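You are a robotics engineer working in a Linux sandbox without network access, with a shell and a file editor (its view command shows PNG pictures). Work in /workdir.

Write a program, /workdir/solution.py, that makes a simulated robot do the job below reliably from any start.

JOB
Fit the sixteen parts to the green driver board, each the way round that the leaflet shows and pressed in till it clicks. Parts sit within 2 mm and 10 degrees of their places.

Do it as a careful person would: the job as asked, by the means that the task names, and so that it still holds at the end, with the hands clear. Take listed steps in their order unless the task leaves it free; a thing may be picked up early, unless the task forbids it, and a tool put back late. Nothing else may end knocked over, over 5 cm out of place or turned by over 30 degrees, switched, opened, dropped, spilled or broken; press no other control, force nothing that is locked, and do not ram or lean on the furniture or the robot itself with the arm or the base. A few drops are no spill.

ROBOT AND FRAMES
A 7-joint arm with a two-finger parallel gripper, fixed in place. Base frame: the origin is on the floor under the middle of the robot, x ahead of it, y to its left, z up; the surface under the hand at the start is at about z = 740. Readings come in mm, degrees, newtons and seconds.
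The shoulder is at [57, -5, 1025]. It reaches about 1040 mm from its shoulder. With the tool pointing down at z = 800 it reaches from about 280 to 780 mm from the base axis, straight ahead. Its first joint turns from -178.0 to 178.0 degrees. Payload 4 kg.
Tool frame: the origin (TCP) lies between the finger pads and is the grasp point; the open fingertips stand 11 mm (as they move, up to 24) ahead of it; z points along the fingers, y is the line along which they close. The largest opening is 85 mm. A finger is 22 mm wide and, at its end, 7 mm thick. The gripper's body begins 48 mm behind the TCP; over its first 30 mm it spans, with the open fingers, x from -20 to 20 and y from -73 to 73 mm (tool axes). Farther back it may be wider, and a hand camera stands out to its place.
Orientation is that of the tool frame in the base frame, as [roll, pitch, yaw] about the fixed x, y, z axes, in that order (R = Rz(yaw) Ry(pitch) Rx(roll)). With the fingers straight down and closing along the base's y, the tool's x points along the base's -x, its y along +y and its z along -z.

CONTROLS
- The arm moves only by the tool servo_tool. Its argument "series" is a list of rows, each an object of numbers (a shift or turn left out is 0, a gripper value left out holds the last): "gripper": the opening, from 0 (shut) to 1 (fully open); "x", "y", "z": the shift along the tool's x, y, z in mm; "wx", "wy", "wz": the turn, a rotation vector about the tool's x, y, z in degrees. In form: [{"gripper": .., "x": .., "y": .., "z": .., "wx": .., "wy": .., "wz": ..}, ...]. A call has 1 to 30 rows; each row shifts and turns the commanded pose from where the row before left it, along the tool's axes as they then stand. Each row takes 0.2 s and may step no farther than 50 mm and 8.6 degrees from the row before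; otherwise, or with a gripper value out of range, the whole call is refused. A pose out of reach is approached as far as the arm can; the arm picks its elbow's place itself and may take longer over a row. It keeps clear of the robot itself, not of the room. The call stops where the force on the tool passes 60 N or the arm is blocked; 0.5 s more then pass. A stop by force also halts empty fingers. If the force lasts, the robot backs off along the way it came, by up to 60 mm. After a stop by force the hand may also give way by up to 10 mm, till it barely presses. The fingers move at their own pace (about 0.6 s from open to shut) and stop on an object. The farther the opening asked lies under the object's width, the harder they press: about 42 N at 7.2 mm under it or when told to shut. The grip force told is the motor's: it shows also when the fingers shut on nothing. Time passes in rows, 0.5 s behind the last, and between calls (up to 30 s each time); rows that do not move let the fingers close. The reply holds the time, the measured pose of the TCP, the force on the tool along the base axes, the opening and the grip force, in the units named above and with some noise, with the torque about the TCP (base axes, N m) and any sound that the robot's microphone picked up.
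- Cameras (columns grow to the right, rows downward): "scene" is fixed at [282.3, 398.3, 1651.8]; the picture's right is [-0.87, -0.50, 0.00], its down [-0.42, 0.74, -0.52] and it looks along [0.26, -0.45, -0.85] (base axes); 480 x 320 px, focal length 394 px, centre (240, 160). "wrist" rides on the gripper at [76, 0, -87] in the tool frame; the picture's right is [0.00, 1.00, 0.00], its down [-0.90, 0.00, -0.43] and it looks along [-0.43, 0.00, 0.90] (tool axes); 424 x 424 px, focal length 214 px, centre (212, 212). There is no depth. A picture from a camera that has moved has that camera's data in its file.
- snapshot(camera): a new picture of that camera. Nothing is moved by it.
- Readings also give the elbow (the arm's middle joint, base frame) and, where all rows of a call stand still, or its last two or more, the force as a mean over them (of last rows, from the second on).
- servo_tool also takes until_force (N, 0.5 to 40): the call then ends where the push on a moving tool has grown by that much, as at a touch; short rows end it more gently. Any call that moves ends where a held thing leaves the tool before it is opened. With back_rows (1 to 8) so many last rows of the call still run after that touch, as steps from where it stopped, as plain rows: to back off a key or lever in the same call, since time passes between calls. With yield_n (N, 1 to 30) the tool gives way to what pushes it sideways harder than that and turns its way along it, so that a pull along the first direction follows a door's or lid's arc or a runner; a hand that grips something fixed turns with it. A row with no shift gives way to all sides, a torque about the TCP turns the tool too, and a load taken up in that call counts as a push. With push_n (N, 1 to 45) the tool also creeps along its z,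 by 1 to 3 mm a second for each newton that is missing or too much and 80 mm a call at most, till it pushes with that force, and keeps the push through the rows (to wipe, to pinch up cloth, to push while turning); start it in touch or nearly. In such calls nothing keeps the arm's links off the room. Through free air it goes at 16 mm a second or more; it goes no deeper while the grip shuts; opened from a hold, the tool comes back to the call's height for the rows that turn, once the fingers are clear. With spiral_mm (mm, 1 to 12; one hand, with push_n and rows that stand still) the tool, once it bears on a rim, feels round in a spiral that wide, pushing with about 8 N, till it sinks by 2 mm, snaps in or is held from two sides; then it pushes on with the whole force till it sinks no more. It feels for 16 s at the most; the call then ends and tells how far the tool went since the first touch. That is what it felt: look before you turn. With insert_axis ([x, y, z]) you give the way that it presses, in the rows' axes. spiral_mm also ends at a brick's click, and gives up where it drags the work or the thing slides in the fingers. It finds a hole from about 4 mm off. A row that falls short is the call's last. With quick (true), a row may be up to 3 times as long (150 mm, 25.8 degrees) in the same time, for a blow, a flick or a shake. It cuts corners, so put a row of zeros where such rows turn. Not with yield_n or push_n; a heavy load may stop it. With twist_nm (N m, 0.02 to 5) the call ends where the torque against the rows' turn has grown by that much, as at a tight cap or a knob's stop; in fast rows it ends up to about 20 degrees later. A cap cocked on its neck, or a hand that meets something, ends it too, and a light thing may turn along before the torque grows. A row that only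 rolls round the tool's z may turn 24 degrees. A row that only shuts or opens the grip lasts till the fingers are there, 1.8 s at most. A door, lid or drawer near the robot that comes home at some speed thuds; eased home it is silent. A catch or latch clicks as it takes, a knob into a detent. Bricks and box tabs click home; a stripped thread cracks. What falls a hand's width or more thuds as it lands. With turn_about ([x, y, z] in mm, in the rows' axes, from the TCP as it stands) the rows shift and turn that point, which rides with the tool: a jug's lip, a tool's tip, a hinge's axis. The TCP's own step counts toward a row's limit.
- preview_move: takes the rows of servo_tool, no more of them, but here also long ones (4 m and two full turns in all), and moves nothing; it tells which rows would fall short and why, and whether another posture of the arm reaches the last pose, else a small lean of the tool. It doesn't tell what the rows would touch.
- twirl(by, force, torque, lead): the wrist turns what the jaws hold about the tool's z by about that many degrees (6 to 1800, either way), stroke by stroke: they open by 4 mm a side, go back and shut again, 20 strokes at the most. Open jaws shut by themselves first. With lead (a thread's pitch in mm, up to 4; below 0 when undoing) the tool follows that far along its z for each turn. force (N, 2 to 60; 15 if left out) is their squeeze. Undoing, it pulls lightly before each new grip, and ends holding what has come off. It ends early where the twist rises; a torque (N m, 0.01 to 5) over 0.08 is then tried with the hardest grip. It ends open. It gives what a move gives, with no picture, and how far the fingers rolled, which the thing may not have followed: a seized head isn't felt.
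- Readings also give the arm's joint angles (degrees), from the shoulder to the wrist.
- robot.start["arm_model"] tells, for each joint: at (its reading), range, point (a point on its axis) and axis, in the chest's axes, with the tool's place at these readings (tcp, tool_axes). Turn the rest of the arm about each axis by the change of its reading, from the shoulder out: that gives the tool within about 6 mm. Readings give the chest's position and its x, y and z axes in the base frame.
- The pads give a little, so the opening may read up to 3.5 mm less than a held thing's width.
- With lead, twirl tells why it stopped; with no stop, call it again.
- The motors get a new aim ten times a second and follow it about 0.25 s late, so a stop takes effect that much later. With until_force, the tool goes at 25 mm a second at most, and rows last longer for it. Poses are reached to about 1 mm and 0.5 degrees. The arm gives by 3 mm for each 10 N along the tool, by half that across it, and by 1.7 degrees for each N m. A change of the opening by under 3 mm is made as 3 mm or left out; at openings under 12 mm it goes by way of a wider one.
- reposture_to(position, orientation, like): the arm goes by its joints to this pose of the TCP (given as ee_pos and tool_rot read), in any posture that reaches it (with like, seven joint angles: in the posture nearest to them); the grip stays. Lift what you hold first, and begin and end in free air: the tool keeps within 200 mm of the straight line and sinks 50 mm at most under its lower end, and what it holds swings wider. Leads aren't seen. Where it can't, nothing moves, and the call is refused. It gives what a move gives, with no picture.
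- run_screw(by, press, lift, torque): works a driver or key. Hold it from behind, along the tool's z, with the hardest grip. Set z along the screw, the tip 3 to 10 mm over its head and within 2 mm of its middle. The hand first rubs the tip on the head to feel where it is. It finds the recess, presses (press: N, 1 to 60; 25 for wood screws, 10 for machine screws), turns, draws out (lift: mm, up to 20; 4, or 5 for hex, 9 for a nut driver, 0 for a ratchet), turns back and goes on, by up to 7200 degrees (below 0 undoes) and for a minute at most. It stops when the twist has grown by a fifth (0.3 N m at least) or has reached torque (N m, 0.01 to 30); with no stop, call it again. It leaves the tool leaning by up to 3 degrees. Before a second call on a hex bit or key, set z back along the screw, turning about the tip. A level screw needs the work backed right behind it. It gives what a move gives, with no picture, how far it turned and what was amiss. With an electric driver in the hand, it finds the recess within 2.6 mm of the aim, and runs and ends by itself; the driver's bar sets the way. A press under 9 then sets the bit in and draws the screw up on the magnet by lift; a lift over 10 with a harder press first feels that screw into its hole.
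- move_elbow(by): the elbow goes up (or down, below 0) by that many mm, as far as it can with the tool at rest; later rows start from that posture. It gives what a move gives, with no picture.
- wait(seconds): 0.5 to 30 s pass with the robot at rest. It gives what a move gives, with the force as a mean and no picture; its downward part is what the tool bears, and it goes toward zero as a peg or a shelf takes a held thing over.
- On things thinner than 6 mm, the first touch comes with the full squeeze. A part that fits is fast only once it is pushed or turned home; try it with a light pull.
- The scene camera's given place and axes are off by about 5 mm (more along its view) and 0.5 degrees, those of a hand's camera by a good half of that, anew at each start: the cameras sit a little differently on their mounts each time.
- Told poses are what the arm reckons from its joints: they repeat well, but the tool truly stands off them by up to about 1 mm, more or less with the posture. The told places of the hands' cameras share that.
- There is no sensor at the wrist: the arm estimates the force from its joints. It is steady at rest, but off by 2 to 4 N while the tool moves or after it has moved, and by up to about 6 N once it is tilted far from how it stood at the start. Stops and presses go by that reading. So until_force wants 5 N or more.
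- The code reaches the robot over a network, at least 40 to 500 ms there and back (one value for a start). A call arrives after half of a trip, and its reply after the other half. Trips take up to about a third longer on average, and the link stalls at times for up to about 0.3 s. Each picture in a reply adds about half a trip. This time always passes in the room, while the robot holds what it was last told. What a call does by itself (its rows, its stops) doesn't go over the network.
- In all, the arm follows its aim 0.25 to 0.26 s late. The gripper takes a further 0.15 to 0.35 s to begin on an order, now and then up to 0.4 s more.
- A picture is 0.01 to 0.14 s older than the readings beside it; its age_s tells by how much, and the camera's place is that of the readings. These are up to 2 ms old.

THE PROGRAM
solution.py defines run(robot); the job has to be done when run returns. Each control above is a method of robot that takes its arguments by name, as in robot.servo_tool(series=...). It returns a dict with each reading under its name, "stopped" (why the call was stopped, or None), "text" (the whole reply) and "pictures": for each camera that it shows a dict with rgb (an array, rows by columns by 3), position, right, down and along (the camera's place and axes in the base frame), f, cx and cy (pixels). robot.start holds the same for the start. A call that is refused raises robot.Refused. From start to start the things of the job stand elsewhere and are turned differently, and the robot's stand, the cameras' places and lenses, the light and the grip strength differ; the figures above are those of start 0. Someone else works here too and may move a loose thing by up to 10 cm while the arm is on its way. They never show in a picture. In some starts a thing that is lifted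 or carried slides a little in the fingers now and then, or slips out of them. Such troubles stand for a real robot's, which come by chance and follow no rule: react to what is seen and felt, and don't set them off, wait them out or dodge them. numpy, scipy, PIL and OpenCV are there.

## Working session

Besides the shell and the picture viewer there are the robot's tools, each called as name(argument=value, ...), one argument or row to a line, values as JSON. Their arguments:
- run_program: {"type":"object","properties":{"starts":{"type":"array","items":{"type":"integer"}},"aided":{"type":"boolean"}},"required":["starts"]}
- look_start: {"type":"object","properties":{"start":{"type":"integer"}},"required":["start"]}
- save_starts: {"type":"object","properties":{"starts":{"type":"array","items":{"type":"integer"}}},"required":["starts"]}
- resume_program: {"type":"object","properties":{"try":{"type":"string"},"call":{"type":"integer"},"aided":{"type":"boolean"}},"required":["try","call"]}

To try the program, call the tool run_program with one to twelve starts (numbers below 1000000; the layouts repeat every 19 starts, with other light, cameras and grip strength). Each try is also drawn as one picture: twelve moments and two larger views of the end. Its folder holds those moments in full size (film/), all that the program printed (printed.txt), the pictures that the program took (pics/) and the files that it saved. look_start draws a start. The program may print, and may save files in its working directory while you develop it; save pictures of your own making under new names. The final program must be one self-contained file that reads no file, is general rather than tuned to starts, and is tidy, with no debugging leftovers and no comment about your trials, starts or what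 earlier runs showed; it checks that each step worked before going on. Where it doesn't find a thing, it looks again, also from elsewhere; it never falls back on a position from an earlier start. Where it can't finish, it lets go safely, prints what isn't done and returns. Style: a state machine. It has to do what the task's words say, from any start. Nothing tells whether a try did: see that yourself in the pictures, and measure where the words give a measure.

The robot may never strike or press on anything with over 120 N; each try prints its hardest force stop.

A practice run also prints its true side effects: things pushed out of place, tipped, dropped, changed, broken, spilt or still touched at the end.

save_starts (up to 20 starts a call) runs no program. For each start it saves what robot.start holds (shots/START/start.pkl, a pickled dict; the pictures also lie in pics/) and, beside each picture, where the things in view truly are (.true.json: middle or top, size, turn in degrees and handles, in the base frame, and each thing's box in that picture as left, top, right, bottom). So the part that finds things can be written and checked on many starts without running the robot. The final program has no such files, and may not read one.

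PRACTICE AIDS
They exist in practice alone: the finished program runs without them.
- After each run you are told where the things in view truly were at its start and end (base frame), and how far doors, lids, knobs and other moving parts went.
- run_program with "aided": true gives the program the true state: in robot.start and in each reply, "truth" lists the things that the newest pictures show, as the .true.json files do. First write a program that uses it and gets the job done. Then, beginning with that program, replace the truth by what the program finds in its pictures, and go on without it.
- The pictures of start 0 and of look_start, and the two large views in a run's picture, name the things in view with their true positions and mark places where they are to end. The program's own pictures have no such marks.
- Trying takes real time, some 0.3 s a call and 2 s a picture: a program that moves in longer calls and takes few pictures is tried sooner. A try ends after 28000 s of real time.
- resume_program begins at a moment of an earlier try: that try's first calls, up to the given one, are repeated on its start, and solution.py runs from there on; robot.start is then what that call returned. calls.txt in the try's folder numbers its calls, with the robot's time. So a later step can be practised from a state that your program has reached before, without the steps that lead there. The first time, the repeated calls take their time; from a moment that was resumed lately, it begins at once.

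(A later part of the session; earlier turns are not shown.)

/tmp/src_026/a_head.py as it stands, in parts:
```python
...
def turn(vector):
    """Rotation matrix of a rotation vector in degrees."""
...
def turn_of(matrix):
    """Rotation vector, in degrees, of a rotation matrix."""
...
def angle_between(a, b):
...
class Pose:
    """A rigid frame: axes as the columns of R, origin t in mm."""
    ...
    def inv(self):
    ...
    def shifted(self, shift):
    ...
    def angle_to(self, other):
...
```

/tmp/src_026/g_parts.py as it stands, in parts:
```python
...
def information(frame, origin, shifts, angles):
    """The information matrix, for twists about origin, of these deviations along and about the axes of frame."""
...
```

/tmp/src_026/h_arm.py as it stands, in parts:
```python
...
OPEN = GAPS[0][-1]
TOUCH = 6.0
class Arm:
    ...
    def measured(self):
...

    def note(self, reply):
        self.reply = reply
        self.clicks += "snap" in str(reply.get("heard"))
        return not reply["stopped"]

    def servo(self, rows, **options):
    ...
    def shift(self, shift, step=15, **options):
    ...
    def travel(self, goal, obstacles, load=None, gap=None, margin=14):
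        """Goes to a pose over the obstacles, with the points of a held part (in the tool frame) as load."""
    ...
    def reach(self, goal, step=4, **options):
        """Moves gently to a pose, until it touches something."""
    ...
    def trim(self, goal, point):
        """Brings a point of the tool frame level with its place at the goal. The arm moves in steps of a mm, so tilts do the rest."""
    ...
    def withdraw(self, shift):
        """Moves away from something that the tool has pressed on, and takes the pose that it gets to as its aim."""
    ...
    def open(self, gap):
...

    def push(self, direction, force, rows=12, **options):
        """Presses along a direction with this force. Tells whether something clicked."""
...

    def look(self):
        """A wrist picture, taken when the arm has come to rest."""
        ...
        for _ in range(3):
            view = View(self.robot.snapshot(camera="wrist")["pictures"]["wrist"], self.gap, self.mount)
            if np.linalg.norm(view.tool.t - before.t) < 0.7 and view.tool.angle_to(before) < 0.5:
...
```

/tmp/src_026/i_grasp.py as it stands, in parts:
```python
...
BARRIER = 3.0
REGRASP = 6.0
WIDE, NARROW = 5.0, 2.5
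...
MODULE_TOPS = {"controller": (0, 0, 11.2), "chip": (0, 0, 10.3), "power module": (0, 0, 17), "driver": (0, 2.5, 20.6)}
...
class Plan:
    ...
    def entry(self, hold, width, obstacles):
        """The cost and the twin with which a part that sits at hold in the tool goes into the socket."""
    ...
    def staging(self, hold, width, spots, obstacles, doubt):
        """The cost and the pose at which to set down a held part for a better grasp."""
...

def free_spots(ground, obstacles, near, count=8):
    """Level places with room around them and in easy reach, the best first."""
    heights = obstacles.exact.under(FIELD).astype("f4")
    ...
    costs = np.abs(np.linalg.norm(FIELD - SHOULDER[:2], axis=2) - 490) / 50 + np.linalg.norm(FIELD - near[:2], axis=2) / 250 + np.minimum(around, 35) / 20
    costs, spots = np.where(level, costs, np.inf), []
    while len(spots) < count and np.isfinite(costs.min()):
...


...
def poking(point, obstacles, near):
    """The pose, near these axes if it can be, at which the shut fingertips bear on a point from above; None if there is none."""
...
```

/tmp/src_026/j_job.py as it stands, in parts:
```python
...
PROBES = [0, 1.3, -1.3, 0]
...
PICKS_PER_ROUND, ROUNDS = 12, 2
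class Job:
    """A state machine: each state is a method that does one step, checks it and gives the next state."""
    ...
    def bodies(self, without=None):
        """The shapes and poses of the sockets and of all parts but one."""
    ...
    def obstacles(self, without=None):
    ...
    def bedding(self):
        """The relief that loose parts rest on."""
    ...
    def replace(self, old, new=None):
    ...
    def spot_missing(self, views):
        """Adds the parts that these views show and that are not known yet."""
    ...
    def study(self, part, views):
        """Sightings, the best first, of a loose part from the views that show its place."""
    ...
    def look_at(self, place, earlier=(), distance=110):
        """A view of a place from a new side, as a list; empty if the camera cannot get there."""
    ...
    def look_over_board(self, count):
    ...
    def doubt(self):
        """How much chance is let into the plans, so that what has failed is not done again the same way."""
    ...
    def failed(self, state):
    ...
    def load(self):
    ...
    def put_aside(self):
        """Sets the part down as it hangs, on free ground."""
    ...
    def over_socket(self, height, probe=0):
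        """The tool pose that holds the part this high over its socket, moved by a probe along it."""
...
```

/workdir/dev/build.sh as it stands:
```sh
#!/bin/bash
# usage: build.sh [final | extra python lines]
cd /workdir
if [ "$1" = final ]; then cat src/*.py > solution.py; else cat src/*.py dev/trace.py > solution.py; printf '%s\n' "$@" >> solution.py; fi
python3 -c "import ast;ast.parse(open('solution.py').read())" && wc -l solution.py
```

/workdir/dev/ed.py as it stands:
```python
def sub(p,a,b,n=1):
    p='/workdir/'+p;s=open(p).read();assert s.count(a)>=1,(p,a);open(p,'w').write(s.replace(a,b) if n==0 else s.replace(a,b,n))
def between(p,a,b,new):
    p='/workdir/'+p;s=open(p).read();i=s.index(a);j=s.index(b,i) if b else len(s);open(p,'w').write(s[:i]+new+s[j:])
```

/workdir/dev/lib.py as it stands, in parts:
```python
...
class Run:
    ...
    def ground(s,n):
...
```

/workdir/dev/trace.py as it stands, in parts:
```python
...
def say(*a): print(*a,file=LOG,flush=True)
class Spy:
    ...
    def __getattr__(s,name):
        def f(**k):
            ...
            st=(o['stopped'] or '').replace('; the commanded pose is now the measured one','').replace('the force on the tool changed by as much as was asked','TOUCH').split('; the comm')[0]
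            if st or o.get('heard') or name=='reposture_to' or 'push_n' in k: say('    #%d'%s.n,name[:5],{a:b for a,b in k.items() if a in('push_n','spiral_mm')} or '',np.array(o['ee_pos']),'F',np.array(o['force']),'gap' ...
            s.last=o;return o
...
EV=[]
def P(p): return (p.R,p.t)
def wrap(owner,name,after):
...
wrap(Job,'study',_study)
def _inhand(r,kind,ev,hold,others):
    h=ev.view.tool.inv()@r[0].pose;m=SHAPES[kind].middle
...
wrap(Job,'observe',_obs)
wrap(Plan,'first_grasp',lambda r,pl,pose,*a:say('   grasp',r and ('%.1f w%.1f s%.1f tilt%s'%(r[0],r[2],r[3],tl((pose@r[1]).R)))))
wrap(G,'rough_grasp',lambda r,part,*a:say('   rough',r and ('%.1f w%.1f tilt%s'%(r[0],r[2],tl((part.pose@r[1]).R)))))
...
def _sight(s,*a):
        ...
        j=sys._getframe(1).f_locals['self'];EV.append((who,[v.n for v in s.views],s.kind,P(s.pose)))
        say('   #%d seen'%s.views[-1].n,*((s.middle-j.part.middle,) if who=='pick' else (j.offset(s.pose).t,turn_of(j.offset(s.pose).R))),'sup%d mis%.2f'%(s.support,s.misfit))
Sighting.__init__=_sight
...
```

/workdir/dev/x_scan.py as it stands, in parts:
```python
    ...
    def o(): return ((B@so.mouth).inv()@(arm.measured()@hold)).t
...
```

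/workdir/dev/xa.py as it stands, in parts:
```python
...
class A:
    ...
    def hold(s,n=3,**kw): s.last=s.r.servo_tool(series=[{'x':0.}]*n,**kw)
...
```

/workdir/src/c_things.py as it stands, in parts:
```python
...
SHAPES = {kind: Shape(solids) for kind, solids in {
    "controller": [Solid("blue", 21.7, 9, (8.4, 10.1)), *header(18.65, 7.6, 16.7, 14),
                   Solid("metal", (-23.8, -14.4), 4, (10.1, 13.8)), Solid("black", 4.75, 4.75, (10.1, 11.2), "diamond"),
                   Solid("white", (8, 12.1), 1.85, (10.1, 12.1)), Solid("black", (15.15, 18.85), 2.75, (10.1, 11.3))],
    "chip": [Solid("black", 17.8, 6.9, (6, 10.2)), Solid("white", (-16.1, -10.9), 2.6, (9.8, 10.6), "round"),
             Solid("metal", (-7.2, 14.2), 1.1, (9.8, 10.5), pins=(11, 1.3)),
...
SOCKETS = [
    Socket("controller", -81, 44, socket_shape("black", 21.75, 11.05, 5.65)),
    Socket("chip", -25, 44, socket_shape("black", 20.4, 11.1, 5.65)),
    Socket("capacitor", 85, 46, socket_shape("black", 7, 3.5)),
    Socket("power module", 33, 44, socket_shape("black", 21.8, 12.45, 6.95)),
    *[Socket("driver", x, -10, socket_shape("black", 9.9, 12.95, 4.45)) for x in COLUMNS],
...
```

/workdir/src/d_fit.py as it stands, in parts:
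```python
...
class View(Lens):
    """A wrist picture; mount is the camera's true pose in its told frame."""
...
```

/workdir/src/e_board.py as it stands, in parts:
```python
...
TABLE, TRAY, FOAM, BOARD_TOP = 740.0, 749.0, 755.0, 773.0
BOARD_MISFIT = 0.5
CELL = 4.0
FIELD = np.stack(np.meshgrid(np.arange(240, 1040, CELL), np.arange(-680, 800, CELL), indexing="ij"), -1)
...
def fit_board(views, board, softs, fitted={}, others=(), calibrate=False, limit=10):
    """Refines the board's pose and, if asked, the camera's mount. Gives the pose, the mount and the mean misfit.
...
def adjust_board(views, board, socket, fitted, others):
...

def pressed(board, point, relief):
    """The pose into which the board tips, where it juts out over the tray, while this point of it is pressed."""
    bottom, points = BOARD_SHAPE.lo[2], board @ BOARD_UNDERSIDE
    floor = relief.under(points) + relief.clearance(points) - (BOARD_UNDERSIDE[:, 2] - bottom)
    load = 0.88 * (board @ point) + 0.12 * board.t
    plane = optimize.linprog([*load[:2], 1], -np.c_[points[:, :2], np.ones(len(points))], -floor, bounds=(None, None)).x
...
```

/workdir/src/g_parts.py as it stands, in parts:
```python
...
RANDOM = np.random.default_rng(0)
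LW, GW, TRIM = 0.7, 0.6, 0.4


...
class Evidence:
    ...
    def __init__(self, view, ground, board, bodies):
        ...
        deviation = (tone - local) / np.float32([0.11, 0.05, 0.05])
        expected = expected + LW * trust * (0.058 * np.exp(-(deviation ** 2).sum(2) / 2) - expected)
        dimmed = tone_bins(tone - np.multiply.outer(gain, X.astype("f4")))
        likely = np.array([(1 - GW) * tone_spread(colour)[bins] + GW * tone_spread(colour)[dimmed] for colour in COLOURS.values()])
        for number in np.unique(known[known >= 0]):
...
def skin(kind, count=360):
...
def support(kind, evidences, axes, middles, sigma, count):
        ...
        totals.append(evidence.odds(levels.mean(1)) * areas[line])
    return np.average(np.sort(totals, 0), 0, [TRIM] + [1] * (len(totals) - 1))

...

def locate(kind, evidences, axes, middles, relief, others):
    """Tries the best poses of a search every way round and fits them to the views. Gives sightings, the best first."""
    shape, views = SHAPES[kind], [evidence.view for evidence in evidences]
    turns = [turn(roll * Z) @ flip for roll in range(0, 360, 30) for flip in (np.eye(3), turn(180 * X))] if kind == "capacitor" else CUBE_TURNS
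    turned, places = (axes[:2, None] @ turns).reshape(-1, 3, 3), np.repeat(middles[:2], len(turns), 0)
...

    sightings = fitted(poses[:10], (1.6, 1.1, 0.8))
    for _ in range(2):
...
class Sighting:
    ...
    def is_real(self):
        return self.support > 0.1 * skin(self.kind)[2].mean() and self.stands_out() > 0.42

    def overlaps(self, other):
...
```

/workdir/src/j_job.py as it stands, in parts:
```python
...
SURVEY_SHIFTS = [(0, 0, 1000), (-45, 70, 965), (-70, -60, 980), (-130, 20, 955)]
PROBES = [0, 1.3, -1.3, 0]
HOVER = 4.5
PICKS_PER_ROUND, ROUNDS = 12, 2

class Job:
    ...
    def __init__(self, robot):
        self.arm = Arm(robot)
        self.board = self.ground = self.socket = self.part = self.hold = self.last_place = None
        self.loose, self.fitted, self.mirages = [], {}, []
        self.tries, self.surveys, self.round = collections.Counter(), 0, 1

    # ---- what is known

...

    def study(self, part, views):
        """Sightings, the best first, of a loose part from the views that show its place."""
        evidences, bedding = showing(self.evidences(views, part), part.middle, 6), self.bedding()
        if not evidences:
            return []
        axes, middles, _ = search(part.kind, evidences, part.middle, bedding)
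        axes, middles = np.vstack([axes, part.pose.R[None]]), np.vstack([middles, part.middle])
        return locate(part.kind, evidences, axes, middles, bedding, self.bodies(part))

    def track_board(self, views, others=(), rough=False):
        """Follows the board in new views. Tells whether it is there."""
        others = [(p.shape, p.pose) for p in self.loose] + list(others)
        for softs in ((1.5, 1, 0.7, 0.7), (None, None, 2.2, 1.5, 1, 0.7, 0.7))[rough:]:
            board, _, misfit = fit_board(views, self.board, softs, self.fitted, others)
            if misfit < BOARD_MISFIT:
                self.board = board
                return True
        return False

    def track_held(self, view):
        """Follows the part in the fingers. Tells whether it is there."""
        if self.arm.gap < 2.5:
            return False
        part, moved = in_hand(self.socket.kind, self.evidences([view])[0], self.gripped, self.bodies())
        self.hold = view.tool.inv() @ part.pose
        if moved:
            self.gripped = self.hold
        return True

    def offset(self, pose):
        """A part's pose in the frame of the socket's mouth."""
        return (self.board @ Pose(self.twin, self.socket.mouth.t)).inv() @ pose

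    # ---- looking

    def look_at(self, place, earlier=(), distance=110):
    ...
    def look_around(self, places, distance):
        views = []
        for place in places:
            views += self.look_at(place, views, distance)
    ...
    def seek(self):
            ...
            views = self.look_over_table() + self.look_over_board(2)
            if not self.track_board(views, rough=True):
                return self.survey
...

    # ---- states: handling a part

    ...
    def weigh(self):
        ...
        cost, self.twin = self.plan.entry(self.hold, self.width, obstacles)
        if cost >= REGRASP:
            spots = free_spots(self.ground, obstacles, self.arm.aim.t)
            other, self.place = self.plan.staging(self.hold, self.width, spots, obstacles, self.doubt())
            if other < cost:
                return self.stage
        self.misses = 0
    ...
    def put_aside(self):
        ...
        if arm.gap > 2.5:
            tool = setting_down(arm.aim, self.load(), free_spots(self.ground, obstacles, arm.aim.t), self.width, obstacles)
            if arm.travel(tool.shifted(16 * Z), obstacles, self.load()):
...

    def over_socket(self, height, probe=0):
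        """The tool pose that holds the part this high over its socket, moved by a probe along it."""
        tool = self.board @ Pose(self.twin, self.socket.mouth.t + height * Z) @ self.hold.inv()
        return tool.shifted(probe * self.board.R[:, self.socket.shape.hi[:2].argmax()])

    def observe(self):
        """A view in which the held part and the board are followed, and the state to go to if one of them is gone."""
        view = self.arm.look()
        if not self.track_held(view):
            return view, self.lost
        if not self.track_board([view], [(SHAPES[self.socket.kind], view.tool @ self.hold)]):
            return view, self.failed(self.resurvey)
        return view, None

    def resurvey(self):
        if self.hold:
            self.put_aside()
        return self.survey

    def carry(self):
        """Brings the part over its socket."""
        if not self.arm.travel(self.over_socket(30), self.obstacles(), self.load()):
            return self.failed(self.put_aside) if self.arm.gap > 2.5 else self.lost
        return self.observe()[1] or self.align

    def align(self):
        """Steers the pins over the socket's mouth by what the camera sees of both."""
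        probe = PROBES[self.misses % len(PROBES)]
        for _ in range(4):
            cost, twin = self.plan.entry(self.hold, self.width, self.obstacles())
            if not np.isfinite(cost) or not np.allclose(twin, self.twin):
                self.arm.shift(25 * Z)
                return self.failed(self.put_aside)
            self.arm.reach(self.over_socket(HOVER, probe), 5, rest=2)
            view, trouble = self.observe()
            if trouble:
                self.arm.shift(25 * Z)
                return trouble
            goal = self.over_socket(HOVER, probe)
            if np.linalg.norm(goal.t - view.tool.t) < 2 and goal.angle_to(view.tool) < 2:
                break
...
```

```bash
cd /workdir && cat > /tmp/e1.py <<'EOF'
exec(open('dev/ed.py').read())
# ---- board
sub('src/e_board.py','''def pressed(board, point, relief):
    """The pose into which the board tips, where it juts out over the tray, while this point of it is pressed."""''',
'''def pressed(board, point, force, relief):
    """The pose into which the board tips, where it juts out over the tray, while a force bears on this point of it."""''')
sub('src/e_board.py','load = 0.88 * (board @ point) + 0.12 * board.t','load = board @ (point * force / (force + BOARD_WEIGHT))')
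sub('src/e_board.py','BOARD_MISFIT = 0.5\n','BOARD_MISFIT, BOARD_WEIGHT = 0.5, 3.0\n')
# ---- parts
sub('src/g_parts.py','LW, GW, TRIM = 0.7, 0.6, 0.4\n','')
sub('src/g_parts.py','expected + LW * trust','expected + 0.7 * trust')
sub('src/g_parts.py','(1 - GW) * tone_spread(colour)[bins] + GW * tone_spread','0.4 * tone_spread(colour)[bins] + 0.6 * tone_spread')
sub('src/g_parts.py','[TRIM] + [1]','[0.4] + [1]')
sub('src/g_parts.py','''def locate(kind, evidences, axes, middles, relief, others):
    """Tries the best poses of a search every way round and fits them to the views. Gives sightings, the best first."""
    shape, views = SHAPES[kind], [evidence.view for evidence in evidences]
''','''def locate(kind, evidences, earlier, relief, others):
    """Searches around a part's earlier pose, tries the best poses every way round and fits them. Gives sightings, the best first."""
    shape, views = SHAPES[kind], [evidence.view for evidence in evidences]
    axes, middles, _ = search(kind, evidences, earlier @ shape.middle, relief)
    axes, middles = np.vstack([axes, earlier.R[None]]), np.vstack([middles, earlier @ shape.middle])
''')
sub('src/g_parts.py','sightings = fitted(poses[:10], (1.6, 1.1, 0.8))','sightings = fitted([earlier, *poses[:9]], (1.6, 1.1, 0.8))')
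sub('src/g_parts.py','''        return self.support > 0.1 * skin(self.kind)[2].mean() and self.stands_out() > 0.42
''','''        fits_well = self.information is not None and self.misfit < 0.3
        return self.support > (0.03 if fits_well else 0.1) * skin(self.kind)[2].mean() and self.stands_out() > (0.28 if fits_well else 0.42)
''')
# ---- arm
sub('src/h_arm.py','''    def note(self, reply):
        self.reply = reply
        self.clicks += "snap" in str(reply.get("heard"))
        return not reply["stopped"]
''','''    def listen(self, reply):
        self.clicks += "snap" in str(reply.get("heard"))
        return reply

    def note(self, reply):
        self.reply = self.listen(reply)
        return not reply["stopped"]
''')
between('src/h_arm.py','    def push(self','    def look(self','''    def push(self, direction, force, rest, path=()):
        """Presses along a direction with this force, while it moves through the poses of a path and then rests for some rows."""
        rows = self.rows(path, 1.25, 1.25)[0] + [{"x": 0.0}] * rest
        self.servo(rows[:30], push_n=force, insert_axis=(self.aim.R.T @ direction).tolist())
        self.aim = self.measured()

''')
sub('src/h_arm.py','View(self.robot.snapshot(camera="wrist")["pictures"]','View(self.listen(self.robot.snapshot(camera="wrist"))["pictures"]')
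# ---- spots
sub('src/i_grasp.py','''def free_spots(ground, obstacles, near, count=8):
    """Level places with room around them and in easy reach, the best first."""''','''def free_spots(ground, obstacles, near, doubtful, count=8):
    """Level places with room around them, in easy reach and away from doubtful places, the best first."""''')
sub('src/i_grasp.py','''    costs, spots = np.where(level, costs, np.inf), []''','''    costs += (heights < TRAY - 1) + 2 * sum(np.linalg.norm(FIELD - place[:2], axis=2) < 50 for place in doubtful)
    costs, spots = np.where(level, costs, np.inf), []''')

J='src/j_job.py'
sub(J,'''PROBES = [0, 1.3, -1.3, 0]
HOVER = 4.5
''','''HOVER, PROBES = 4.5, [0, 1.3, -1.3, 0]
WIPE = np.array([(2.5, 0), (-2.5, 0), (0, 0), (0, 2), (0, -2), (0, 0)])
''')
between(J,'        self.board = self.ground = self.socket','    # ---- what is known','''        self.board = self.ground = self.socket = self.part = self.hold = self.last_place = None
        self.loose, self.fitted, self.mirages = [], {}, []
        self.tries, self.surveys, self.round = collections.Counter(), 0, 1

''')
between(J,'    def study(self','    # ---- looking','''    def study(self, part, views):
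        """Sightings, the best first, of a loose part from the views that show its place."""
        evidences = showing(self.evidences(views, part), part.middle, 6)
        return locate(part.kind, evidences, part.pose, self.bedding(), self.bodies(part)) if evidences else []

    def spots(self, obstacles):
        return free_spots(self.ground, obstacles, self.arm.aim.t, [place for _, place in self.mirages])

    def refind_board(self, views):
        """Fits the board, which may have been pushed or have tipped, to new views. Tells whether it is there."""
        others = [(p.shape, p.pose) for p in self.loose]
        board, _, misfit = fit_board(views, self.board, (None, None, 2.2, 1.5, 1, 0.7, 0.7), self.fitted, others)
        if misfit < BOARD_MISFIT:
            self.board = board
        return misfit < BOARD_MISFIT

    def track_board(self, views, others=()):
        """Finds the board as it shows around the socket in new views. Tells whether it is still in its place."""
        others = [(p.shape, p.pose) for p in self.loose] + list(others)
        self.local, misfits = adjust_board(views, self.board, self.socket, self.fitted, others)
        moved = np.linalg.norm(self.local @ self.socket.mouth.t - self.board @ self.socket.mouth.t)
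        return moved < 3.5 and (len(misfits) < 3 or np.median(misfits) < BOARD_MISFIT)

    def track_held(self, view, jarred=False):
        """Follows the part in the fingers. Tells whether it is there."""
        if self.arm.gap < 2.5:
            return False
        self.hold = in_hand(self.socket.kind, view, self.gripped, self.bodies(), jarred)
        return True

    def offset(self, pose, board):
        """A part's pose in the frame of the socket's mouth."""
        return (board @ Pose(self.twin, self.socket.mouth.t)).inv() @ pose

''')
sub(J,'if not self.track_board(views, rough=True):','if not self.refind_board(views):')
between(J,'        views = []\n        for count in range(1, 7):','    # ---- states: handling a part','''        views, sightings = self.look_at(self.part.middle), None
        for count in range(2, 7):
            views += self.look_at(self.part.middle, views)
            found = self.study(self.part, views)
            if not found or not found[0].is_real():
                if found and found[0].support > 0 and count < 4:
                    continue
                return self.dismiss(views)
            self.replace(self.part, found[0])
            if sightings is None:
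                self.study_neighbours(views)
            sightings = found
            if count > 2 and lead(sightings) > 0.145 - 0.015 * count and self.part.misfit < (0.45 if self.part.kind in MODULE_TOPS else 0.27):
                break
        self.unsure = lead(sightings) < 0.07 and self.part.kind != "capacitor" and self.tries["unsure", self.socket] < 2
        self.tries["unsure", self.socket] += self.unsure
        self.mirages = [m for m in self.mirages if m[0] != self.part.kind]
        return self.pick

    def study_neighbours(self, views):
        self.spot_missing(views)
        for other in [p for p in self.loose if p is not self.part and np.linalg.norm(p.middle - self.part.middle) < 65]:
            if (seen := self.study(other, views)) and not seen[0].overlaps(self.part):
                self.replace(other, seen[0] if seen[0].is_real() else None)

    def dismiss(self, views):
        """Notes that the part is not where it seemed to be."""
        self.mirages.append((self.part.kind, self.part.middle))
        self.last_place = self.part.middle
        self.replace(self.part)
        self.spot_missing(views)
        self.tries[self.socket] += 0.5
        return self.choose

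''')
sub(J,'''        if cost >= REGRASP:
            spots = free_spots(self.ground, obstacles, self.arm.aim.t)
            other, self.place = self.plan.staging(self.hold, self.width, spots, obstacles, self.doubt())
            if other < cost:
''','''        if cost >= REGRASP or self.unsure:
            other, self.place = self.plan.staging(self.hold, self.width, self.spots(obstacles), obstacles, self.doubt())
            if other < cost + 50 * self.unsure:
''')
sub(J,'free_spots(self.ground, obstacles, arm.aim.t), self.width','self.spots(obstacles), self.width')
s=open(J).read()
s=s[:s.index('    def over_socket')]+'''    def over_socket(self, height, probe=0):
        """The tool pose that holds the part this high over its socket, moved by a probe along it."""
        tool = self.local @ Pose(self.twin, self.socket.mouth.t + height * Z) @ self.hold.inv()
        return tool.shifted(probe * self.socket_axes()[0])

    def socket_axes(self):
        """The directions along and across the socket."""
        return self.local.R.T[np.argsort(-self.socket.shape.hi[:2])]

    def observe(self):
        """Follows the held part and the board in a new view. Gives the state to go to if one of them is gone."""
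        view = self.arm.look()
        if not self.track_held(view, self.misses > 0):
            return self.lost
        if not self.track_board([view], [(SHAPES[self.socket.kind], view.tool @ self.hold)]):
            self.arm.shift(25 * Z)
            return self.failed(self.resurvey)
        return None

    def resurvey(self):
        """Frees the hand and finds the board anew."""
        if self.hold:
            self.put_aside()
        return self.choose if self.refind_board(self.look_over_board(4)) else self.survey

    def carry(self):
        """Brings the part over its socket."""
        self.local = self.board
        if not self.arm.travel(self.over_socket(30), self.obstacles(), self.load()):
            return self.failed(self.put_aside) if self.arm.gap > 2.5 else self.lost
        return self.observe() or self.align

    def align(self):
        """Steers the pins over the socket's mouth by what the camera sees of both."""
        arm, probe = self.arm, PROBES[self.misses]
        for _ in range(4):
            cost, twin = self.plan.entry(self.hold, self.width, self.obstacles())
            if not np.isfinite(cost) or not np.allclose(twin, self.twin):
                arm.shift(25 * Z)
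                return self.failed(self.put_aside)
            arm.reach(self.over_socket(HOVER, probe), 5, rest=2)
            if trouble := self.observe():
                return trouble
            goal = self.over_socket(HOVER, probe)
            if np.linalg.norm(goal.t - arm.measured().t) < 2 and goal.angle_to(arm.measured()) < 2:
                break
        arm.trim(goal, self.hold.t)
        return self.insert

    def bear(self, force, rest, wipe=()):
        """Pushes towards the socket with this force, and goes along with the board where it tips under it."""
        arm, mouth = self.arm, self.socket.mouth.t
        board = pressed(self.local, mouth, force, self.ground.relief)
        down = -board.R[:, 2]
        goal = (board @ self.tipped.inv() @ arm.aim).shifted((self.tipped @ mouth - board @ mouth) @ down * down)
        arm.push(down, force, rest, [goal, *(goal.shifted(step @ self.socket_axes()) for step in wipe)])
        self.tipped = board

    def depth(self):
        """How deep the held part's pins are in the socket."""
        return -min(self.offset(self.arm.measured() @ hold, self.tipped).t[2] for hold in (self.hold, self.gripped))

    def insert(self):
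        """Wipes the pins into the socket's mouth under a light push, then pushes harder until they click or sink no more."""
        arm = self.arm
        arm.shift((1.5 - HOVER) * self.local.R[:, 2], 1.5, rest=0)
        self.tipped, arm.clicks = self.local, 0
        self.bear(5, 8)
        self.bear(8, 3, WIPE)
        for force in (15, 24, 31):
            if not arm.clicks and (force < 30 or self.depth() > 1.8 and self.socket.kind not in MODULE_TOPS):
                self.bear(force, 10)
        inside = arm.clicks or self.depth() > 2.2
        self.bear(3, 8)
        if arm.gap < 2.5:
            return self.lost
        if inside:
            return self.release
        self.misses += 1
        arm.withdraw(14 * Z)
        return self.observe() or self.align if self.misses < len(PROBES) else self.failed(self.put_aside)

    def release(self):
        arm = self.arm
        arm.open(arm.gap + 3.5)
        arm.withdraw(self.local.R[:, 2] * (SHAPES[self.socket.kind].hi[2] + 12))
        self.hold, self.presses = None, 0
        return self.verify

    def verify(self):
        """Checks the board's place. A part that has clicked is fitted; any other is looked at: it stands proud or has fallen over."""
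        arm, socket, kind = self.arm, self.socket, self.socket.kind
        arm.open(45)
        views = [arm.look()]
        pose = Pose(self.twin, socket.home.t if arm.clicks else socket.mouth.t - BARRIER * Z)
        if arm.clicks:
            self.fitted[socket] = pose
        if self.track_board(views, [(SHAPES[kind], self.board @ pose)] * (not arm.clicks)):
            self.board = slid(self.board, self.local, socket.mouth.t)
        elif not self.refind_board(self.look_over_board(4)):
            return self.survey
        if arm.clicks:
            return self.choose
        pose = self.board @ pose
        prior = (pose, information(pose, pose.t, (0.7, 0.7, 2), (6, 6, 2)))
        self.part = Sighting(kind, *refine(kind, views, pose, self.bodies(), prior=prior), self.evidences(views), None)
        if self.part.misfit > 0.4 or not self.stands_in_socket(self.part):
            for _ in range(2):
                views += self.look_at(self.part.middle, views)
            if (found := self.study(self.part, views)) and found[0].is_real() and not self.stands_in_socket(found[0]):
                self.part, self.presses = found[0], math.inf
        if self.presses < 3:
            return self.press
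        self.loose.append(self.part)
        return self.failed(self.inspect)

    def stands_in_socket(self, part):
        offset = self.offset(part.pose, self.board)
        return np.linalg.norm(offset.t[:2]) < 2.2 and offset.t[2] < 0.5 and angle_between(offset.R[:, 2], Z) < 10

    def press(self):
        """Feels with the shut fingertips how high the part stands and, if it is in its socket, presses it home."""
        arm, socket, up = self.arm, self.socket, self.board.R[:, 2]
        top = socket.home.t + self.twin @ MODULE_TOPS.get(socket.kind, (0, 0, SHAPES[socket.kind].hi[2]))
        tool = poking(self.board @ top, self.obstacles(), arm.aim.R)
        self.presses += 1
        self.loose.append(self.part)
        ready = tool and arm.travel(tool.shifted(14 * up), self.obstacles(), gap=0, margin=6)
        self.loose.pop()
        if not ready:
            return self.verify

        def height():
            return (self.tipped.inv() @ (arm.measured() @ (tool.inv() @ (self.board @ top))) - top)[2]

        self.local = self.tipped = self.board
        arm.reach(tool.shifted(1 * up), 3)
        self.bear(6, 8)
        if -2.5 < height() < 5.5:
            for force in (22, 28 + 4 * self.presses):
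                if not arm.clicks:
                    self.bear(force, 12)
            arm.clicks += self.presses > 1 and height() < 0.8
        else:
            self.presses = math.inf
        self.bear(3, 6)
        arm.withdraw(40 * up)
        return self.verify

    # ---- states: ending

    def review(self):
        """Looks the board over, and goes back to sockets that are still empty."""
        self.round += 1
        return self.choose if len(self.fitted) < len(SOCKETS) and self.round <= ROUNDS else self.leave

    def recover(self):
        """After a call that was refused: takes the hand up and frees it."""
        self.tries["refused"] += 1
        self.arm.withdraw(30 * Z)
        if self.tries["refused"] > 8:
            return self.leave
        if self.hold:
            return self.put_aside
        return self.choose if self.ground else self.survey

    def leave(self):
        """Lets go, takes the hand clear and tells what is not done."""
        arm = self.arm
        if self.hold and arm.gap > 2.5:
            arm.shift(-90 * Z, 4, until_force=TOUCH)
            arm.open(arm.gap + 2 * WIDE)
        arm.shift(max(BOARD_TOP + 130 - arm.aim.t[2], 0) * Z)
        arm.open(OPEN)
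        left = [s.kind for s in SOCKETS if s not in self.fitted]
        print("Not fitted: " + ", ".join(left) + "." if left else "All sixteen parts are fitted.")


def run(robot):
    job = Job(robot)
    state = job.survey
    while state:
        try:
            state = state()
        except robot.Refused:
            state = None if state == job.leave else job.leave if state == job.recover else job.recover
'''
open(J,'w').write(s)
sub('src/e_board.py','def pressed(board','''def slid(board, seen, point):
    """The board's pose, moved only in its own plane to agree with a seen pose at this point."""
    change = Pose(t=-point) @ board.inv() @ seen @ Pose(t=point)
    return board @ Pose(turn(turn_of(change.R) * Z / 2), point + change.t * (1, 1, 0)) @ Pose(t=-point)


def pressed(board''')

T='dev/trace.py'
between(T,'def _inhand','wrap(Plan,\'first_grasp\'','''def _inhand(h,kind,view,hold,others,jarred):
    m=SHAPES[kind].middle
    say('   #%d hand'%view.n,h@m-hold@m,turn_of(h.R@hold.R.T),'gap',view.gap);EV.append(('hand',view.n,kind,P(view.tool@h),P(hold)))
wrap(G,'in_hand',_inhand)
def _fb(r,views,board,softs,*a,**k):
    if views: EV.append(('board',[v.n for v in views],P(r[0]),P(board),r[2]))
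    say('   board',len(views),r[0].t-board.t,turn_of(r[0].R@board.R.T),'mis%.2f'%r[2])
wrap(G,'fit_board',_fb)
def _ab(r,views,board,socket,*a):
    EV.append(('local',[v.n for v in views],P(r[0]),P(board),r[1]))
    say('      local',r[0]@socket.mouth.t-board@socket.mouth.t,turn_of(r[0].R@board.R.T),'n%d mis%.2f'%(len(r[1]),np.median(r[1] or [0])))
wrap(G,'adjust_board',_ab)
def _obs(r,job):
    if not r: t=job.arm.measured();o=job.offset(t@job.hold,job.local);say('      offset',o.t,turn_of(o.R));EV.append(('offset',job.arm.robot.n,job.socket.kind,P(o),job.misses,P(job.local@Pose(job.twin,job.socket.mouth.t)),P(t)))
wrap(Job,'observe',_obs)
def _bear(r,job,force,*a):
    arm=job.arm;tip='tip%.1f'%job.tipped.angle_to(job.local) if job.tipped is not job.local else ''
    if job.hold: o=job.offset(arm.measured()@job.hold,job.tipped);d=(o.t[:2],'depth %.1f/%.1f'%(-o.t[2],-job.offset(arm.measured()@job.gripped,job.tipped).t[2]),turn_of(o.R))
    else: d=('height %.1f'%sys._getframe(2).f_locals['height'](),)
    say('    #%d bear'%arm.robot.n,force,*d,'F',job.tipped.R.T@arm.reply['force'],'g%.1f'%arm.gap,tip,arm.reply.get('heard') or '',(arm.reply['stopped'] or '')[:40])
wrap(Job,'bear',_bear)
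''')
sub(T,"if st or o.get('heard') or name=='reposture_to' or 'push_n' in k:","if (st or o.get('heard') or name=='reposture_to') and 'push_n' not in k:")
sub(T,"(j.offset(s.pose).t,turn_of(j.offset(s.pose).R))","(j.offset(s.pose,j.board).t,turn_of(j.offset(s.pose,j.board).R))")
open(T,'w').write(open(T).read())
EOF
python3 /tmp/e1.py && dev/build.sh "BUDGET=1500" && grep -n "locate(" dev/*.py | head; cat dev/x_base.py
```

```text
2212 solution.py
dev/p2.py:10:        res=[(x.rating,x.support,x.misfit,pk(x.pose)) for x in locate(k,E,*c[:2],rel,socks)];t3=time.process_time();q=Pose(*res[0][3])
dev/q2.py:10:    a,m,s=search('chip',evs,np.array(t['centre']),rel);S=locate('chip',evs,a,m,rel,[]);print(S[0].middle,S[0].support,S[0].misfit,S[0].stands_out())
dev/q6.py:13:            c=search(k,E,P+rng.normal(0,3,3),rel);S=locate(k,E,*c[:2],rel,socks)
def resume_job(robot,d,call,sock):
    "a job as it stood after this call of an earlier try"
    E,S=pickle.load(open('/workdir/runs/%s/ev.pkl'%d,'rb'));st=S[max(k for k in S if k!='ground' and k<=call)]
    spy=Spy(robot);job=Job(spy);job.arm.mount=Pose(*st['mount']);job.socket=SOCKETS[sock];job.twin=np.eye(3)
    job.board=Pose(*[e for e in E if e[0]=='board' and e[1][-1]<=call][-1][2]);job.fitted={SOCKETS[i]:Pose(*p) for i,p in st['fitted'].items()}
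    g=Ground.__new__(Ground);g.tray,g.leaflet,g.open,g.relief=Pose(*st['tray']),Pose(*st['leaflet']),S['ground'][0],Relief(S['ground'][1].astype('f4'));job.ground=g
    hs=[e for e in E if e[0]=='hand' and e[1]<=call]
    if hs: job.hold=job.gripped=Pose(*hs[-1][4])
    return job
def tru(job,kind=None):
    T=job.arm.reply.get('truth') or [];m=job.arm.measured()@job.hold@SHAPES[job.socket.kind].middle
    t=min(T,key=lambda x:np.linalg.norm(np.array(x['centre'])-m));b=[x for x in T if x['name']=='driver board']
    return t,b and b[0]
def off(job): return (job.board@job.socket.mouth).inv()@(job.arm.measured()@job.hold)
```

```bash
cd /workdir && sed -i 's/locate(k,E,\*c\[:2\],rel,socks)/locate(k,E,Pose(c[0][0],c[1][0]-c[0][0]@SHAPES[k].middle),rel,socks)/' dev/p2.py dev/q6.py && dev/build.sh "BUDGET=1300"
```

```text
2212 solution.py
```

run_program(
  starts=[1,0,2,9],
  aided=true,
)

```text
start 1: the program ran to its end; ended at 2222 s after 1130 calls; force stops 0; side effects: none; picture: runs/027_start1/film.png
truly, at the start (base frame, mm): driver board middle [586.0, 146.0, 761.0], turned 100.0 degrees; controller module middle [756.0, 77.0, 756.0], turned 86.0 degrees; pulse timer chip middle [798.0, 392.0, 754.0], turned 56.0 degrees; power module middle [714.0, -23.0, 765.0], turned 88.0 degrees; capacitor middle [683.0, -79.0, 763.0], turned 26.0 degrees; motor driver middle [802.0, 225.0, 759.0], turned -34.0 degrees; terminal plug middle [572.0, 328.0, 765.0], turned 38.0 degrees; motor driver middle [686.0, 510.0, 759.0], turned -18.0 degrees; terminal plug middle [627.0, 363.0, 765.0], turned -122.0 degrees; motor driver middle [553.0, 460.0, 765.0], turned -90.0 degrees; terminal plug middle [520.0, 489.0, 759.0], turned -103.0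 degrees; motor driver middle [626.0, 526.0, 750.0], turned -106.0 degrees; terminal plug middle [514.0, 419.0, 759.0], turned 117.0 degrees; relay middle [748.0, 149.0, 765.0], turned 105.0 degrees; red fuse middle [565.0, -172.0, 751.0], turned 139.0 degrees; relay middle [530.0, -143.0, 765.0], turned 129.0 degrees
truly, at the end (base frame, mm): driver board middle [588.0, 147.0, 761.0], turned 100.0 degrees; controller module middle [560.0, 57.0, 774.0], turned 101.0 degrees; pulse timer chip middle [550.0, 113.0, 772.0], turned 101.0 degrees; power module middle [539.0, 170.0, 777.0], turned 100.0 degrees; capacitor middle [528.0, 221.0, 782.0], turned 105.0 degrees; motor driver middle [615.0, 60.0, 777.0], turned 100.0 degrees; terminal plug middle [659.0, 68.0, 776.0], turned 100.0 degrees; motor driver middle [600.0, 139.0, 777.0], turned 100.0 degrees; terminal plug middle [651.0, 108.0, 776.0], turned 101.0 degrees; motor driver middle [607.0, 99.0, 777.0], turned 100.0 degrees; terminal plug middle [637.0, 186.0, 776.0], turned 101.0 degrees; motor driver middle [593.0, 178.0, 777.0], turned 100.0 degrees; terminal plug middle [644.0, 147.0, 776.0], turned 101.0 degrees; relay middle [591.0, 229.0, 783.0], turned -79.0 degrees; red fuse middle [563.0, 209.0, 776.0], turned -80.0 degrees; relay middle [627.0, 235.0, 783.0], turned -80.0 degrees
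All sixteen parts are fitted.

start 0: the program ran to its end; ended at 2515 s after 1316 calls; force stops 0; side effects: none; picture: runs/027_start0/film.png
truly, at the start (base frame, mm): driver board middle [514.0, -128.0, 761.0], turned 59.0 degrees; controller module middle [762.0, -160.0, 756.0], turned -137.0 degrees; pulse timer chip middle [693.0, 250.0, 760.0], turned -136.0 degrees; power module middle [694.0, -102.0, 759.0], turned -63.0 degrees; capacitor middle [550.0, -338.0, 757.0], turned 56.0 degrees; motor driver middle [742.0, 79.0, 759.0], turned 28.0 degrees; terminal plug middle [532.0, 130.0, 757.0], turned 172.0 degrees; motor driver middle [623.0, 54.0, 759.0], turned 152.0 degrees; terminal plug middle [610.0, 298.0, 759.0], turned 2.0 degrees; motor driver middle [590.0, 224.0, 765.0], turned -25.0 degrees; terminal plug middle [610.0, 331.0, 750.0], turned -118.0 degrees; motor driver middle [474.0, 161.0, 750.0], turned 163.0 degrees; terminal plug middle [534.0, 215.0, 759.0], turned 146.0 degrees; relay middle [798.0, -55.0, 765.0], turned -114.0 degrees; red fuse middle [672.0, -397.0, 747.0], turned 96.0 degrees; relay middle [794.0, -369.0, 765.0], turned 150.0 degrees
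truly, at the end (base frame, mm): driver board middle [518.0, -128.0, 761.0], turned 59.0 degrees; controller module middle [437.0, -176.0, 774.0], turned 59.0 degrees; pulse timer chip middle [467.0, -127.0, 772.0], turned 59.0 degrees; power module middle [496.0, -78.0, 778.0], turned 59.0 degrees; capacitor middle [522.0, -32.0, 782.0], turned 64.0 degrees; motor driver middle [521.0, -142.0, 777.0], turned 59.0 degrees; terminal plug middle [518.0, -233.0, 777.0], turned 57.0 degrees; motor driver middle [480.0, -210.0, 777.0], turned 59.0 degrees; terminal plug middle [560.0, -164.0, 776.0], turned 59.0 degrees; motor driver middle [542.0, -107.0, 777.0], turned 59.0 degrees; terminal plug middle [580.0, -130.0, 776.0], turned 59.0 degrees; motor driver middle [500.0, -176.0, 777.0], turned 59.0 degrees; terminal plug middle [539.0, -199.0, 777.0], turned 59.0 degrees; relay middle [574.0, -68.0, 783.0], turned -121.0 degrees; red fuse middle [540.0, -64.0, 776.0], turned -121.0 degrees; relay middle [605.0, -87.0, 783.0], turned 59.0 degrees
All sixteen parts are fitted.

start 2: the program ran to its end; ended at 2192 s after 1484 calls; force stops 0; side effects: none; picture: runs/027_start2/film.png
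truly, at the start (base frame, mm): driver board middle [504.0, -23.0, 760.0], turned 117.0 degrees; controller module middle [717.0, 103.0, 756.0], turned -38.0 degrees; pulse timer chip middle [676.0, 277.0, 760.0], turned 147.0 degrees; power module middle [679.0, -36.0, 759.0], turned 145.0 degrees; capacitor middle [494.0, -315.0, 749.0], turned -105.0 degrees; motor driver middle [785.0, 104.0, 759.0], turned -51.0 degrees; terminal plug middle [799.0, 209.0, 759.0], turned 130.0 degrees; motor driver middle [782.0, 250.0, 759.0], turned -174.0 degrees; terminal plug middle [582.0, 273.0, 765.0], turned 33.0 degrees; motor driver middle [621.0, 265.0, 765.0], turned -74.0 degrees; terminal plug middle [604.0, 345.0, 746.0], turned 7.0 degrees; motor driver middle [517.0, 206.0, 759.0], turned -123.0 degrees; terminal plug middle [518.0, 248.0, 757.0], turned 28.0 degrees; relay middle [715.0, 50.0, 765.0], turned -103.0 degrees; red fuse middle [568.0, -331.0, 754.0], turned 50.0 degrees; relay middle [730.0, -256.0, 771.0], turned -76.0 degrees
truly, at the end (base frame, mm): driver board middle [506.0, -25.0, 760.0], turned 117.0 degrees; controller module middle [503.0, -119.0, 772.0], turned 117.0 degrees; pulse timer chip middle [478.0, -68.0, 768.0], turned 117.0 degrees; power module middle [451.0, -16.0, 772.0], turned 117.0 degrees; capacitor middle [426.0, 29.0, 775.0], turned 119.0 degrees; motor driver middle [536.0, -65.0, 778.0], turned 117.0 degrees; terminal plug middle [558.0, -9.0, 780.0], turned 117.0 degrees; motor driver middle [500.0, 6.0, 777.0], turned 117.0 degrees; terminal plug middle [576.0, -45.0, 781.0], turned 117.0 degrees; motor driver middle [518.0, -29.0, 777.0], turned 116.0 degrees; terminal plug middle [540.0, 26.0, 778.0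], turned 117.0 degrees; motor driver middle [554.0, -101.0, 779.0], turned 116.0 degrees; terminal plug middle [594.0, -81.0, 782.0], turned 117.0 degrees; relay middle [484.0, 54.0, 781.0], turned 116.0 degrees; red fuse middle [463.0, 28.0, 772.0], turned -63.0 degrees; relay middle [517.0, 71.0, 784.0], turned 117.0 degrees
All sixteen parts are fitted.

start 9: the program ran to its end; ended at 2484 s after 1690 calls; force stops 0; side effects: none; picture: runs/027_start9/film.png
truly, at the start (base frame, mm): driver board middle [620.0, 142.0, 761.0], turned -14.0 degrees; controller module middle [729.0, 317.0, 759.0], turned 177.0 degrees; pulse timer chip middle [789.0, 414.0, 754.0], turned 124.0 degrees; power module middle [774.0, -38.0, 763.0], turned -9.0 degrees; capacitor middle [520.0, -62.0, 757.0], turned -153.0 degrees; motor driver middle [788.0, 311.0, 759.0], turned 158.0 degrees; terminal plug middle [637.0, 302.0, 757.0], turned 108.0 degrees; motor driver middle [799.0, 545.0, 747.0], turned 61.0 degrees; terminal plug middle [560.0, 504.0, 757.0], turned -85.0 degrees; motor driver middle [516.0, 462.0, 759.0], turned -44.0 degrees; terminal plug middle [617.0, 403.0, 765.0], turned 37.0 degrees; motor driver middle [620.0, 443.0, 765.0], turned 97.0 degrees; terminal plug middle [482.0, 348.0, 750.0], turned 172.0 degrees; relay middle [790.0, 64.0, 765.0], turned -175.0 degrees; red fuse middle [583.0, -9.0, 757.0], turned -57.0 degrees; relay middle [574.0, -215.0, 746.0], turned -122.0 degrees
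truly, at the end (base frame, mm): driver board middle [622.0, 143.0, 761.0], turned -14.0 degrees; controller module middle [553.0, 206.0, 774.0], turned -14.0 degrees; pulse timer chip middle [608.0, 192.0, 772.0], turned -14.0 degrees; power module middle [665.0, 178.0, 777.0], turned -14.0 degrees; capacitor middle [716.0, 167.0, 782.0], turned -13.0 degrees; motor driver middle [533.0, 156.0, 777.0], turned -15.0 degrees; terminal plug middle [522.0, 112.0, 776.0], turned -14.0 degrees; motor driver middle [610.0, 136.0, 777.0], turned -14.0 degrees; terminal plug middle [638.0, 82.0, 776.0], turned -15.0 degrees; motor driver middle [649.0, 126.0, 777.0], turned -15.0 degrees; terminal plug middle [599.0, 92.0, 776.0], turned -14.0 degrees; motor driver middle [571.0, 146.0, 777.0], turned -14.0 degrees; terminal plug middle [560.0, 102.0, 776.0], turned -14.0 degrees; relay middle [696.0, 106.0, 783.0], turned 165.0 degrees; red fuse middle [690.0, 140.0, 776.0], turned -14.0 degrees; relay middle [687.0, 71.0, 783.0], turned -14.0 degrees
All sixteen parts are fitted.
```

```bash
cd /workdir; mkdir -p bak && cp -r src bak/027; for s in 1 0 2 9; do cat runs/027_start$s/printed.txt | tail -2; grep -c bear runs/027_start$s/x.txt; awk '/^#/{c[$3]++}END{for(k in c)printf "%s:%d ",k,c[k];print ""}' runs/027_start$s/x.txt; done; ls runs/027_start1 runs/027_start1/film
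```

```text
All sixteen parts are fitted.
All sixteen parts are fitted.
All sixteen parts are fitted.
All sixteen parts are fitted.
runs/027_start1:
calls.txt
film
film.png
pics
printed.txt
solution.py

runs/027_start1/film:
00_0s.png
01_49s.png
02_103s.png
03_203s.png
04_327s.png
05_510s.png
06_738s.png
07_916s.png
08_1128s.png
09_1477s.png
10_1822s.png
11_2222s.pnggrep: runs/027_start1/x.txt: No such file or directory
awk: fatal: cannot open file `runs/027_start1/x.txt' for reading: No such file or directory
grep: runs/027_start0/x.txt: No such file or directory
awk: fatal: cannot open file `runs/027_start0/x.txt' for reading: No such file or directory
grep: runs/027_start2/x.txt: No such file or directory
awk: fatal: cannot open file `runs/027_start2/x.txt' for reading: No such file or directory
grep: runs/027_start9/x.txt: No such file or directory
awk: fatal: cannot open file `runs/027_start9/x.txt' for reading: No such file or directory
```

View /workdir/runs/027_start1/film.png

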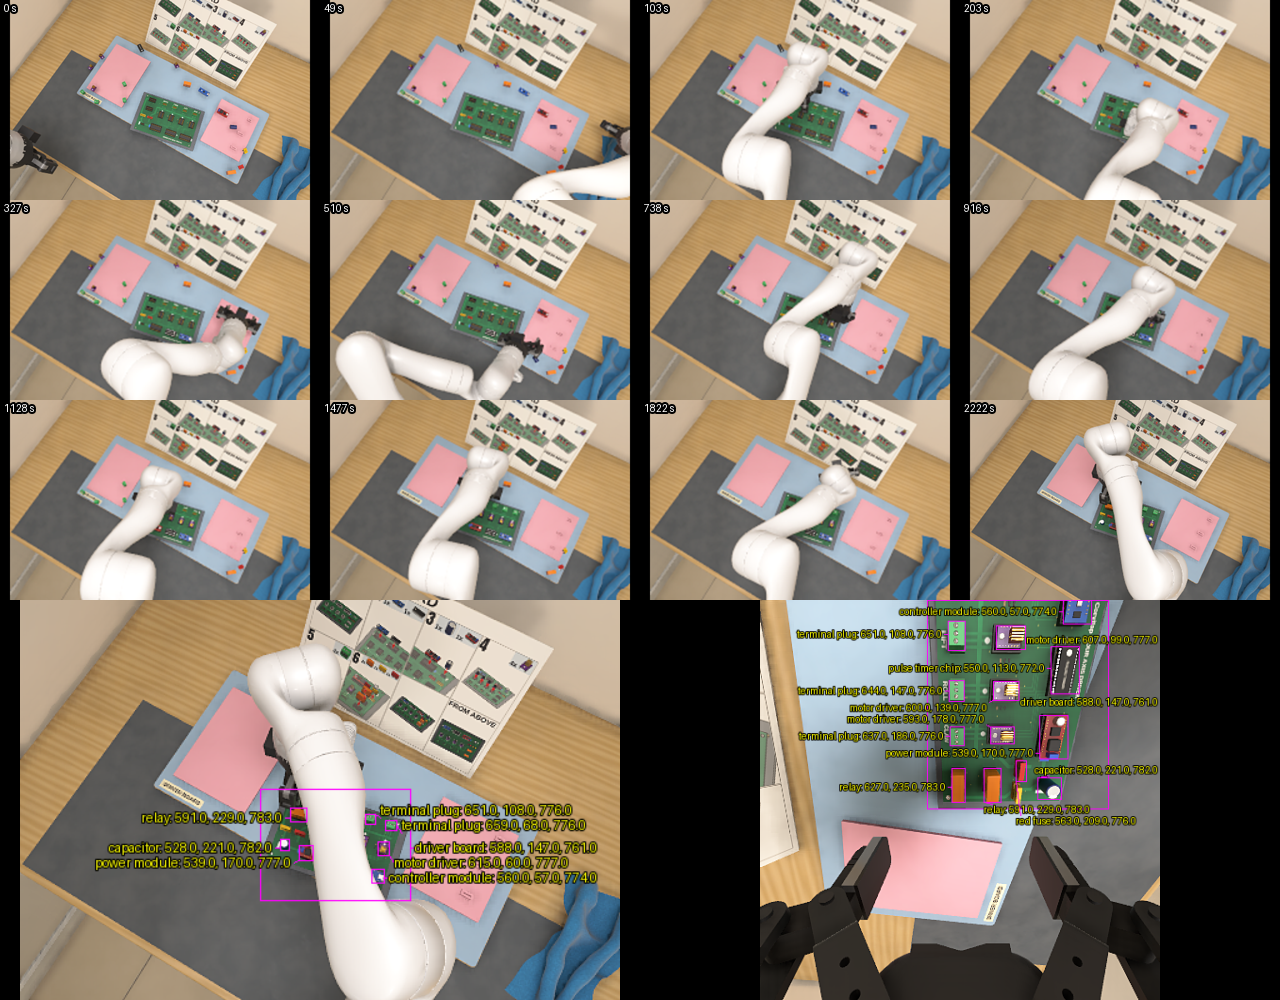

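```bash
cd /workdir && sed -n '/^# ======== development trace/,$p' runs/026_start3/solution.py | sed '/^BUDGET=/,$d' > /tmp/tr.py; (echo; echo; cat /tmp/tr.py) > dev/trace.py; wc -l dev/trace.py; tail -2 dev/trace.py | cut -c1-150
python3 - <<'EOF'
exec(open('dev/ed.py').read())
src=open('/tmp/e1.py').read()
exec(src[src.index("T='dev/trace.py'"):src.index("open(T,'w')")])
EOF
dev/build.sh BUDGET=9000; for s in 1 0 2 9; do ls -l --time-style=full-iso runs/027_start$s/pics | awk 'NR==2||NR==100||NR==200{printf "%s %s | ", $7,$9}END{print $7,$9,NR}'; ls -ld --time-style=full-iso runs/027_start$s/printed.txt | awk '{print $7}'; done; head -5 runs/027_start1/calls.txt | cut -c1-200; nproc; free -m; df -h /workdir | tail -1
```

```text
77 dev/trace.py
    import resource;print('MB',resource.getrusage(0).ru_maxrss//1024,end=' ')
    print('fitted',len(job.fitted),'calls',spy.n,'pics',spy.pics,'real %d cpu %d sim %d'%(time.time()-t0,time.process_time(),job.arm.reply['t']),'fail
2298 solution.py
00:00:00.000000000 000_scene.json | 00:00:00.000000000 1069_wrist.json | 00:00:00.000000000 199_wrist.json | 00:00:00.000000000 999_wrist.png 613
16:39:35.416261227
00:00:00.000000000 000_scene.json | 00:00:00.000000000 1042_wrist.json | 00:00:00.000000000 1211_wrist.json | 00:00:00.000000000 995_wrist.png 727
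16:46:56.599989306
00:00:00.000000000 000_scene.json | 00:00:00.000000000 1055_wrist.json | 00:00:00.000000000 1210_wrist.json | 00:00:00.000000000 998_wrist.png 831
16:45:45.592593678
00:00:00.000000000 000_scene.json | 00:00:00.000000000 1053_wrist.json | 00:00:00.000000000 1230_wrist.json | 00:00:00.000000000 995_wrist.png 921
16:49:04.544595749
1 0.3 s preview_move
2 7.5 s servo_tool
3 8.9 s servo_tool
4 9.4 s snapshot
5 10.1 s preview_move
2
               total        used        free      shared  buff/cache   available
Mem:            3984         376        3588          13         254        3607
Swap:              0           0           0
/dev/vda        252G  3.8G   78G   5% /
```

```bash
cd /workdir && python3 - <<'EOF'
import glob,cv2,numpy as np,re
ims=[]
for s in (9,0):
    fs=sorted(glob.glob(f'runs/027_start{s}/pics/*_wrist.png'),key=lambda f:int(re.search(r'/(\d+)_wrist',f)[1]))
    ims.append(cv2.resize(cv2.imread(fs[-1])[:300],None,fx=2,fy=2,interpolation=cv2.INTER_CUBIC))
cv2.imwrite('pics/end027.png',np.hstack(ims))
EOF
```

```text
(no output)
```

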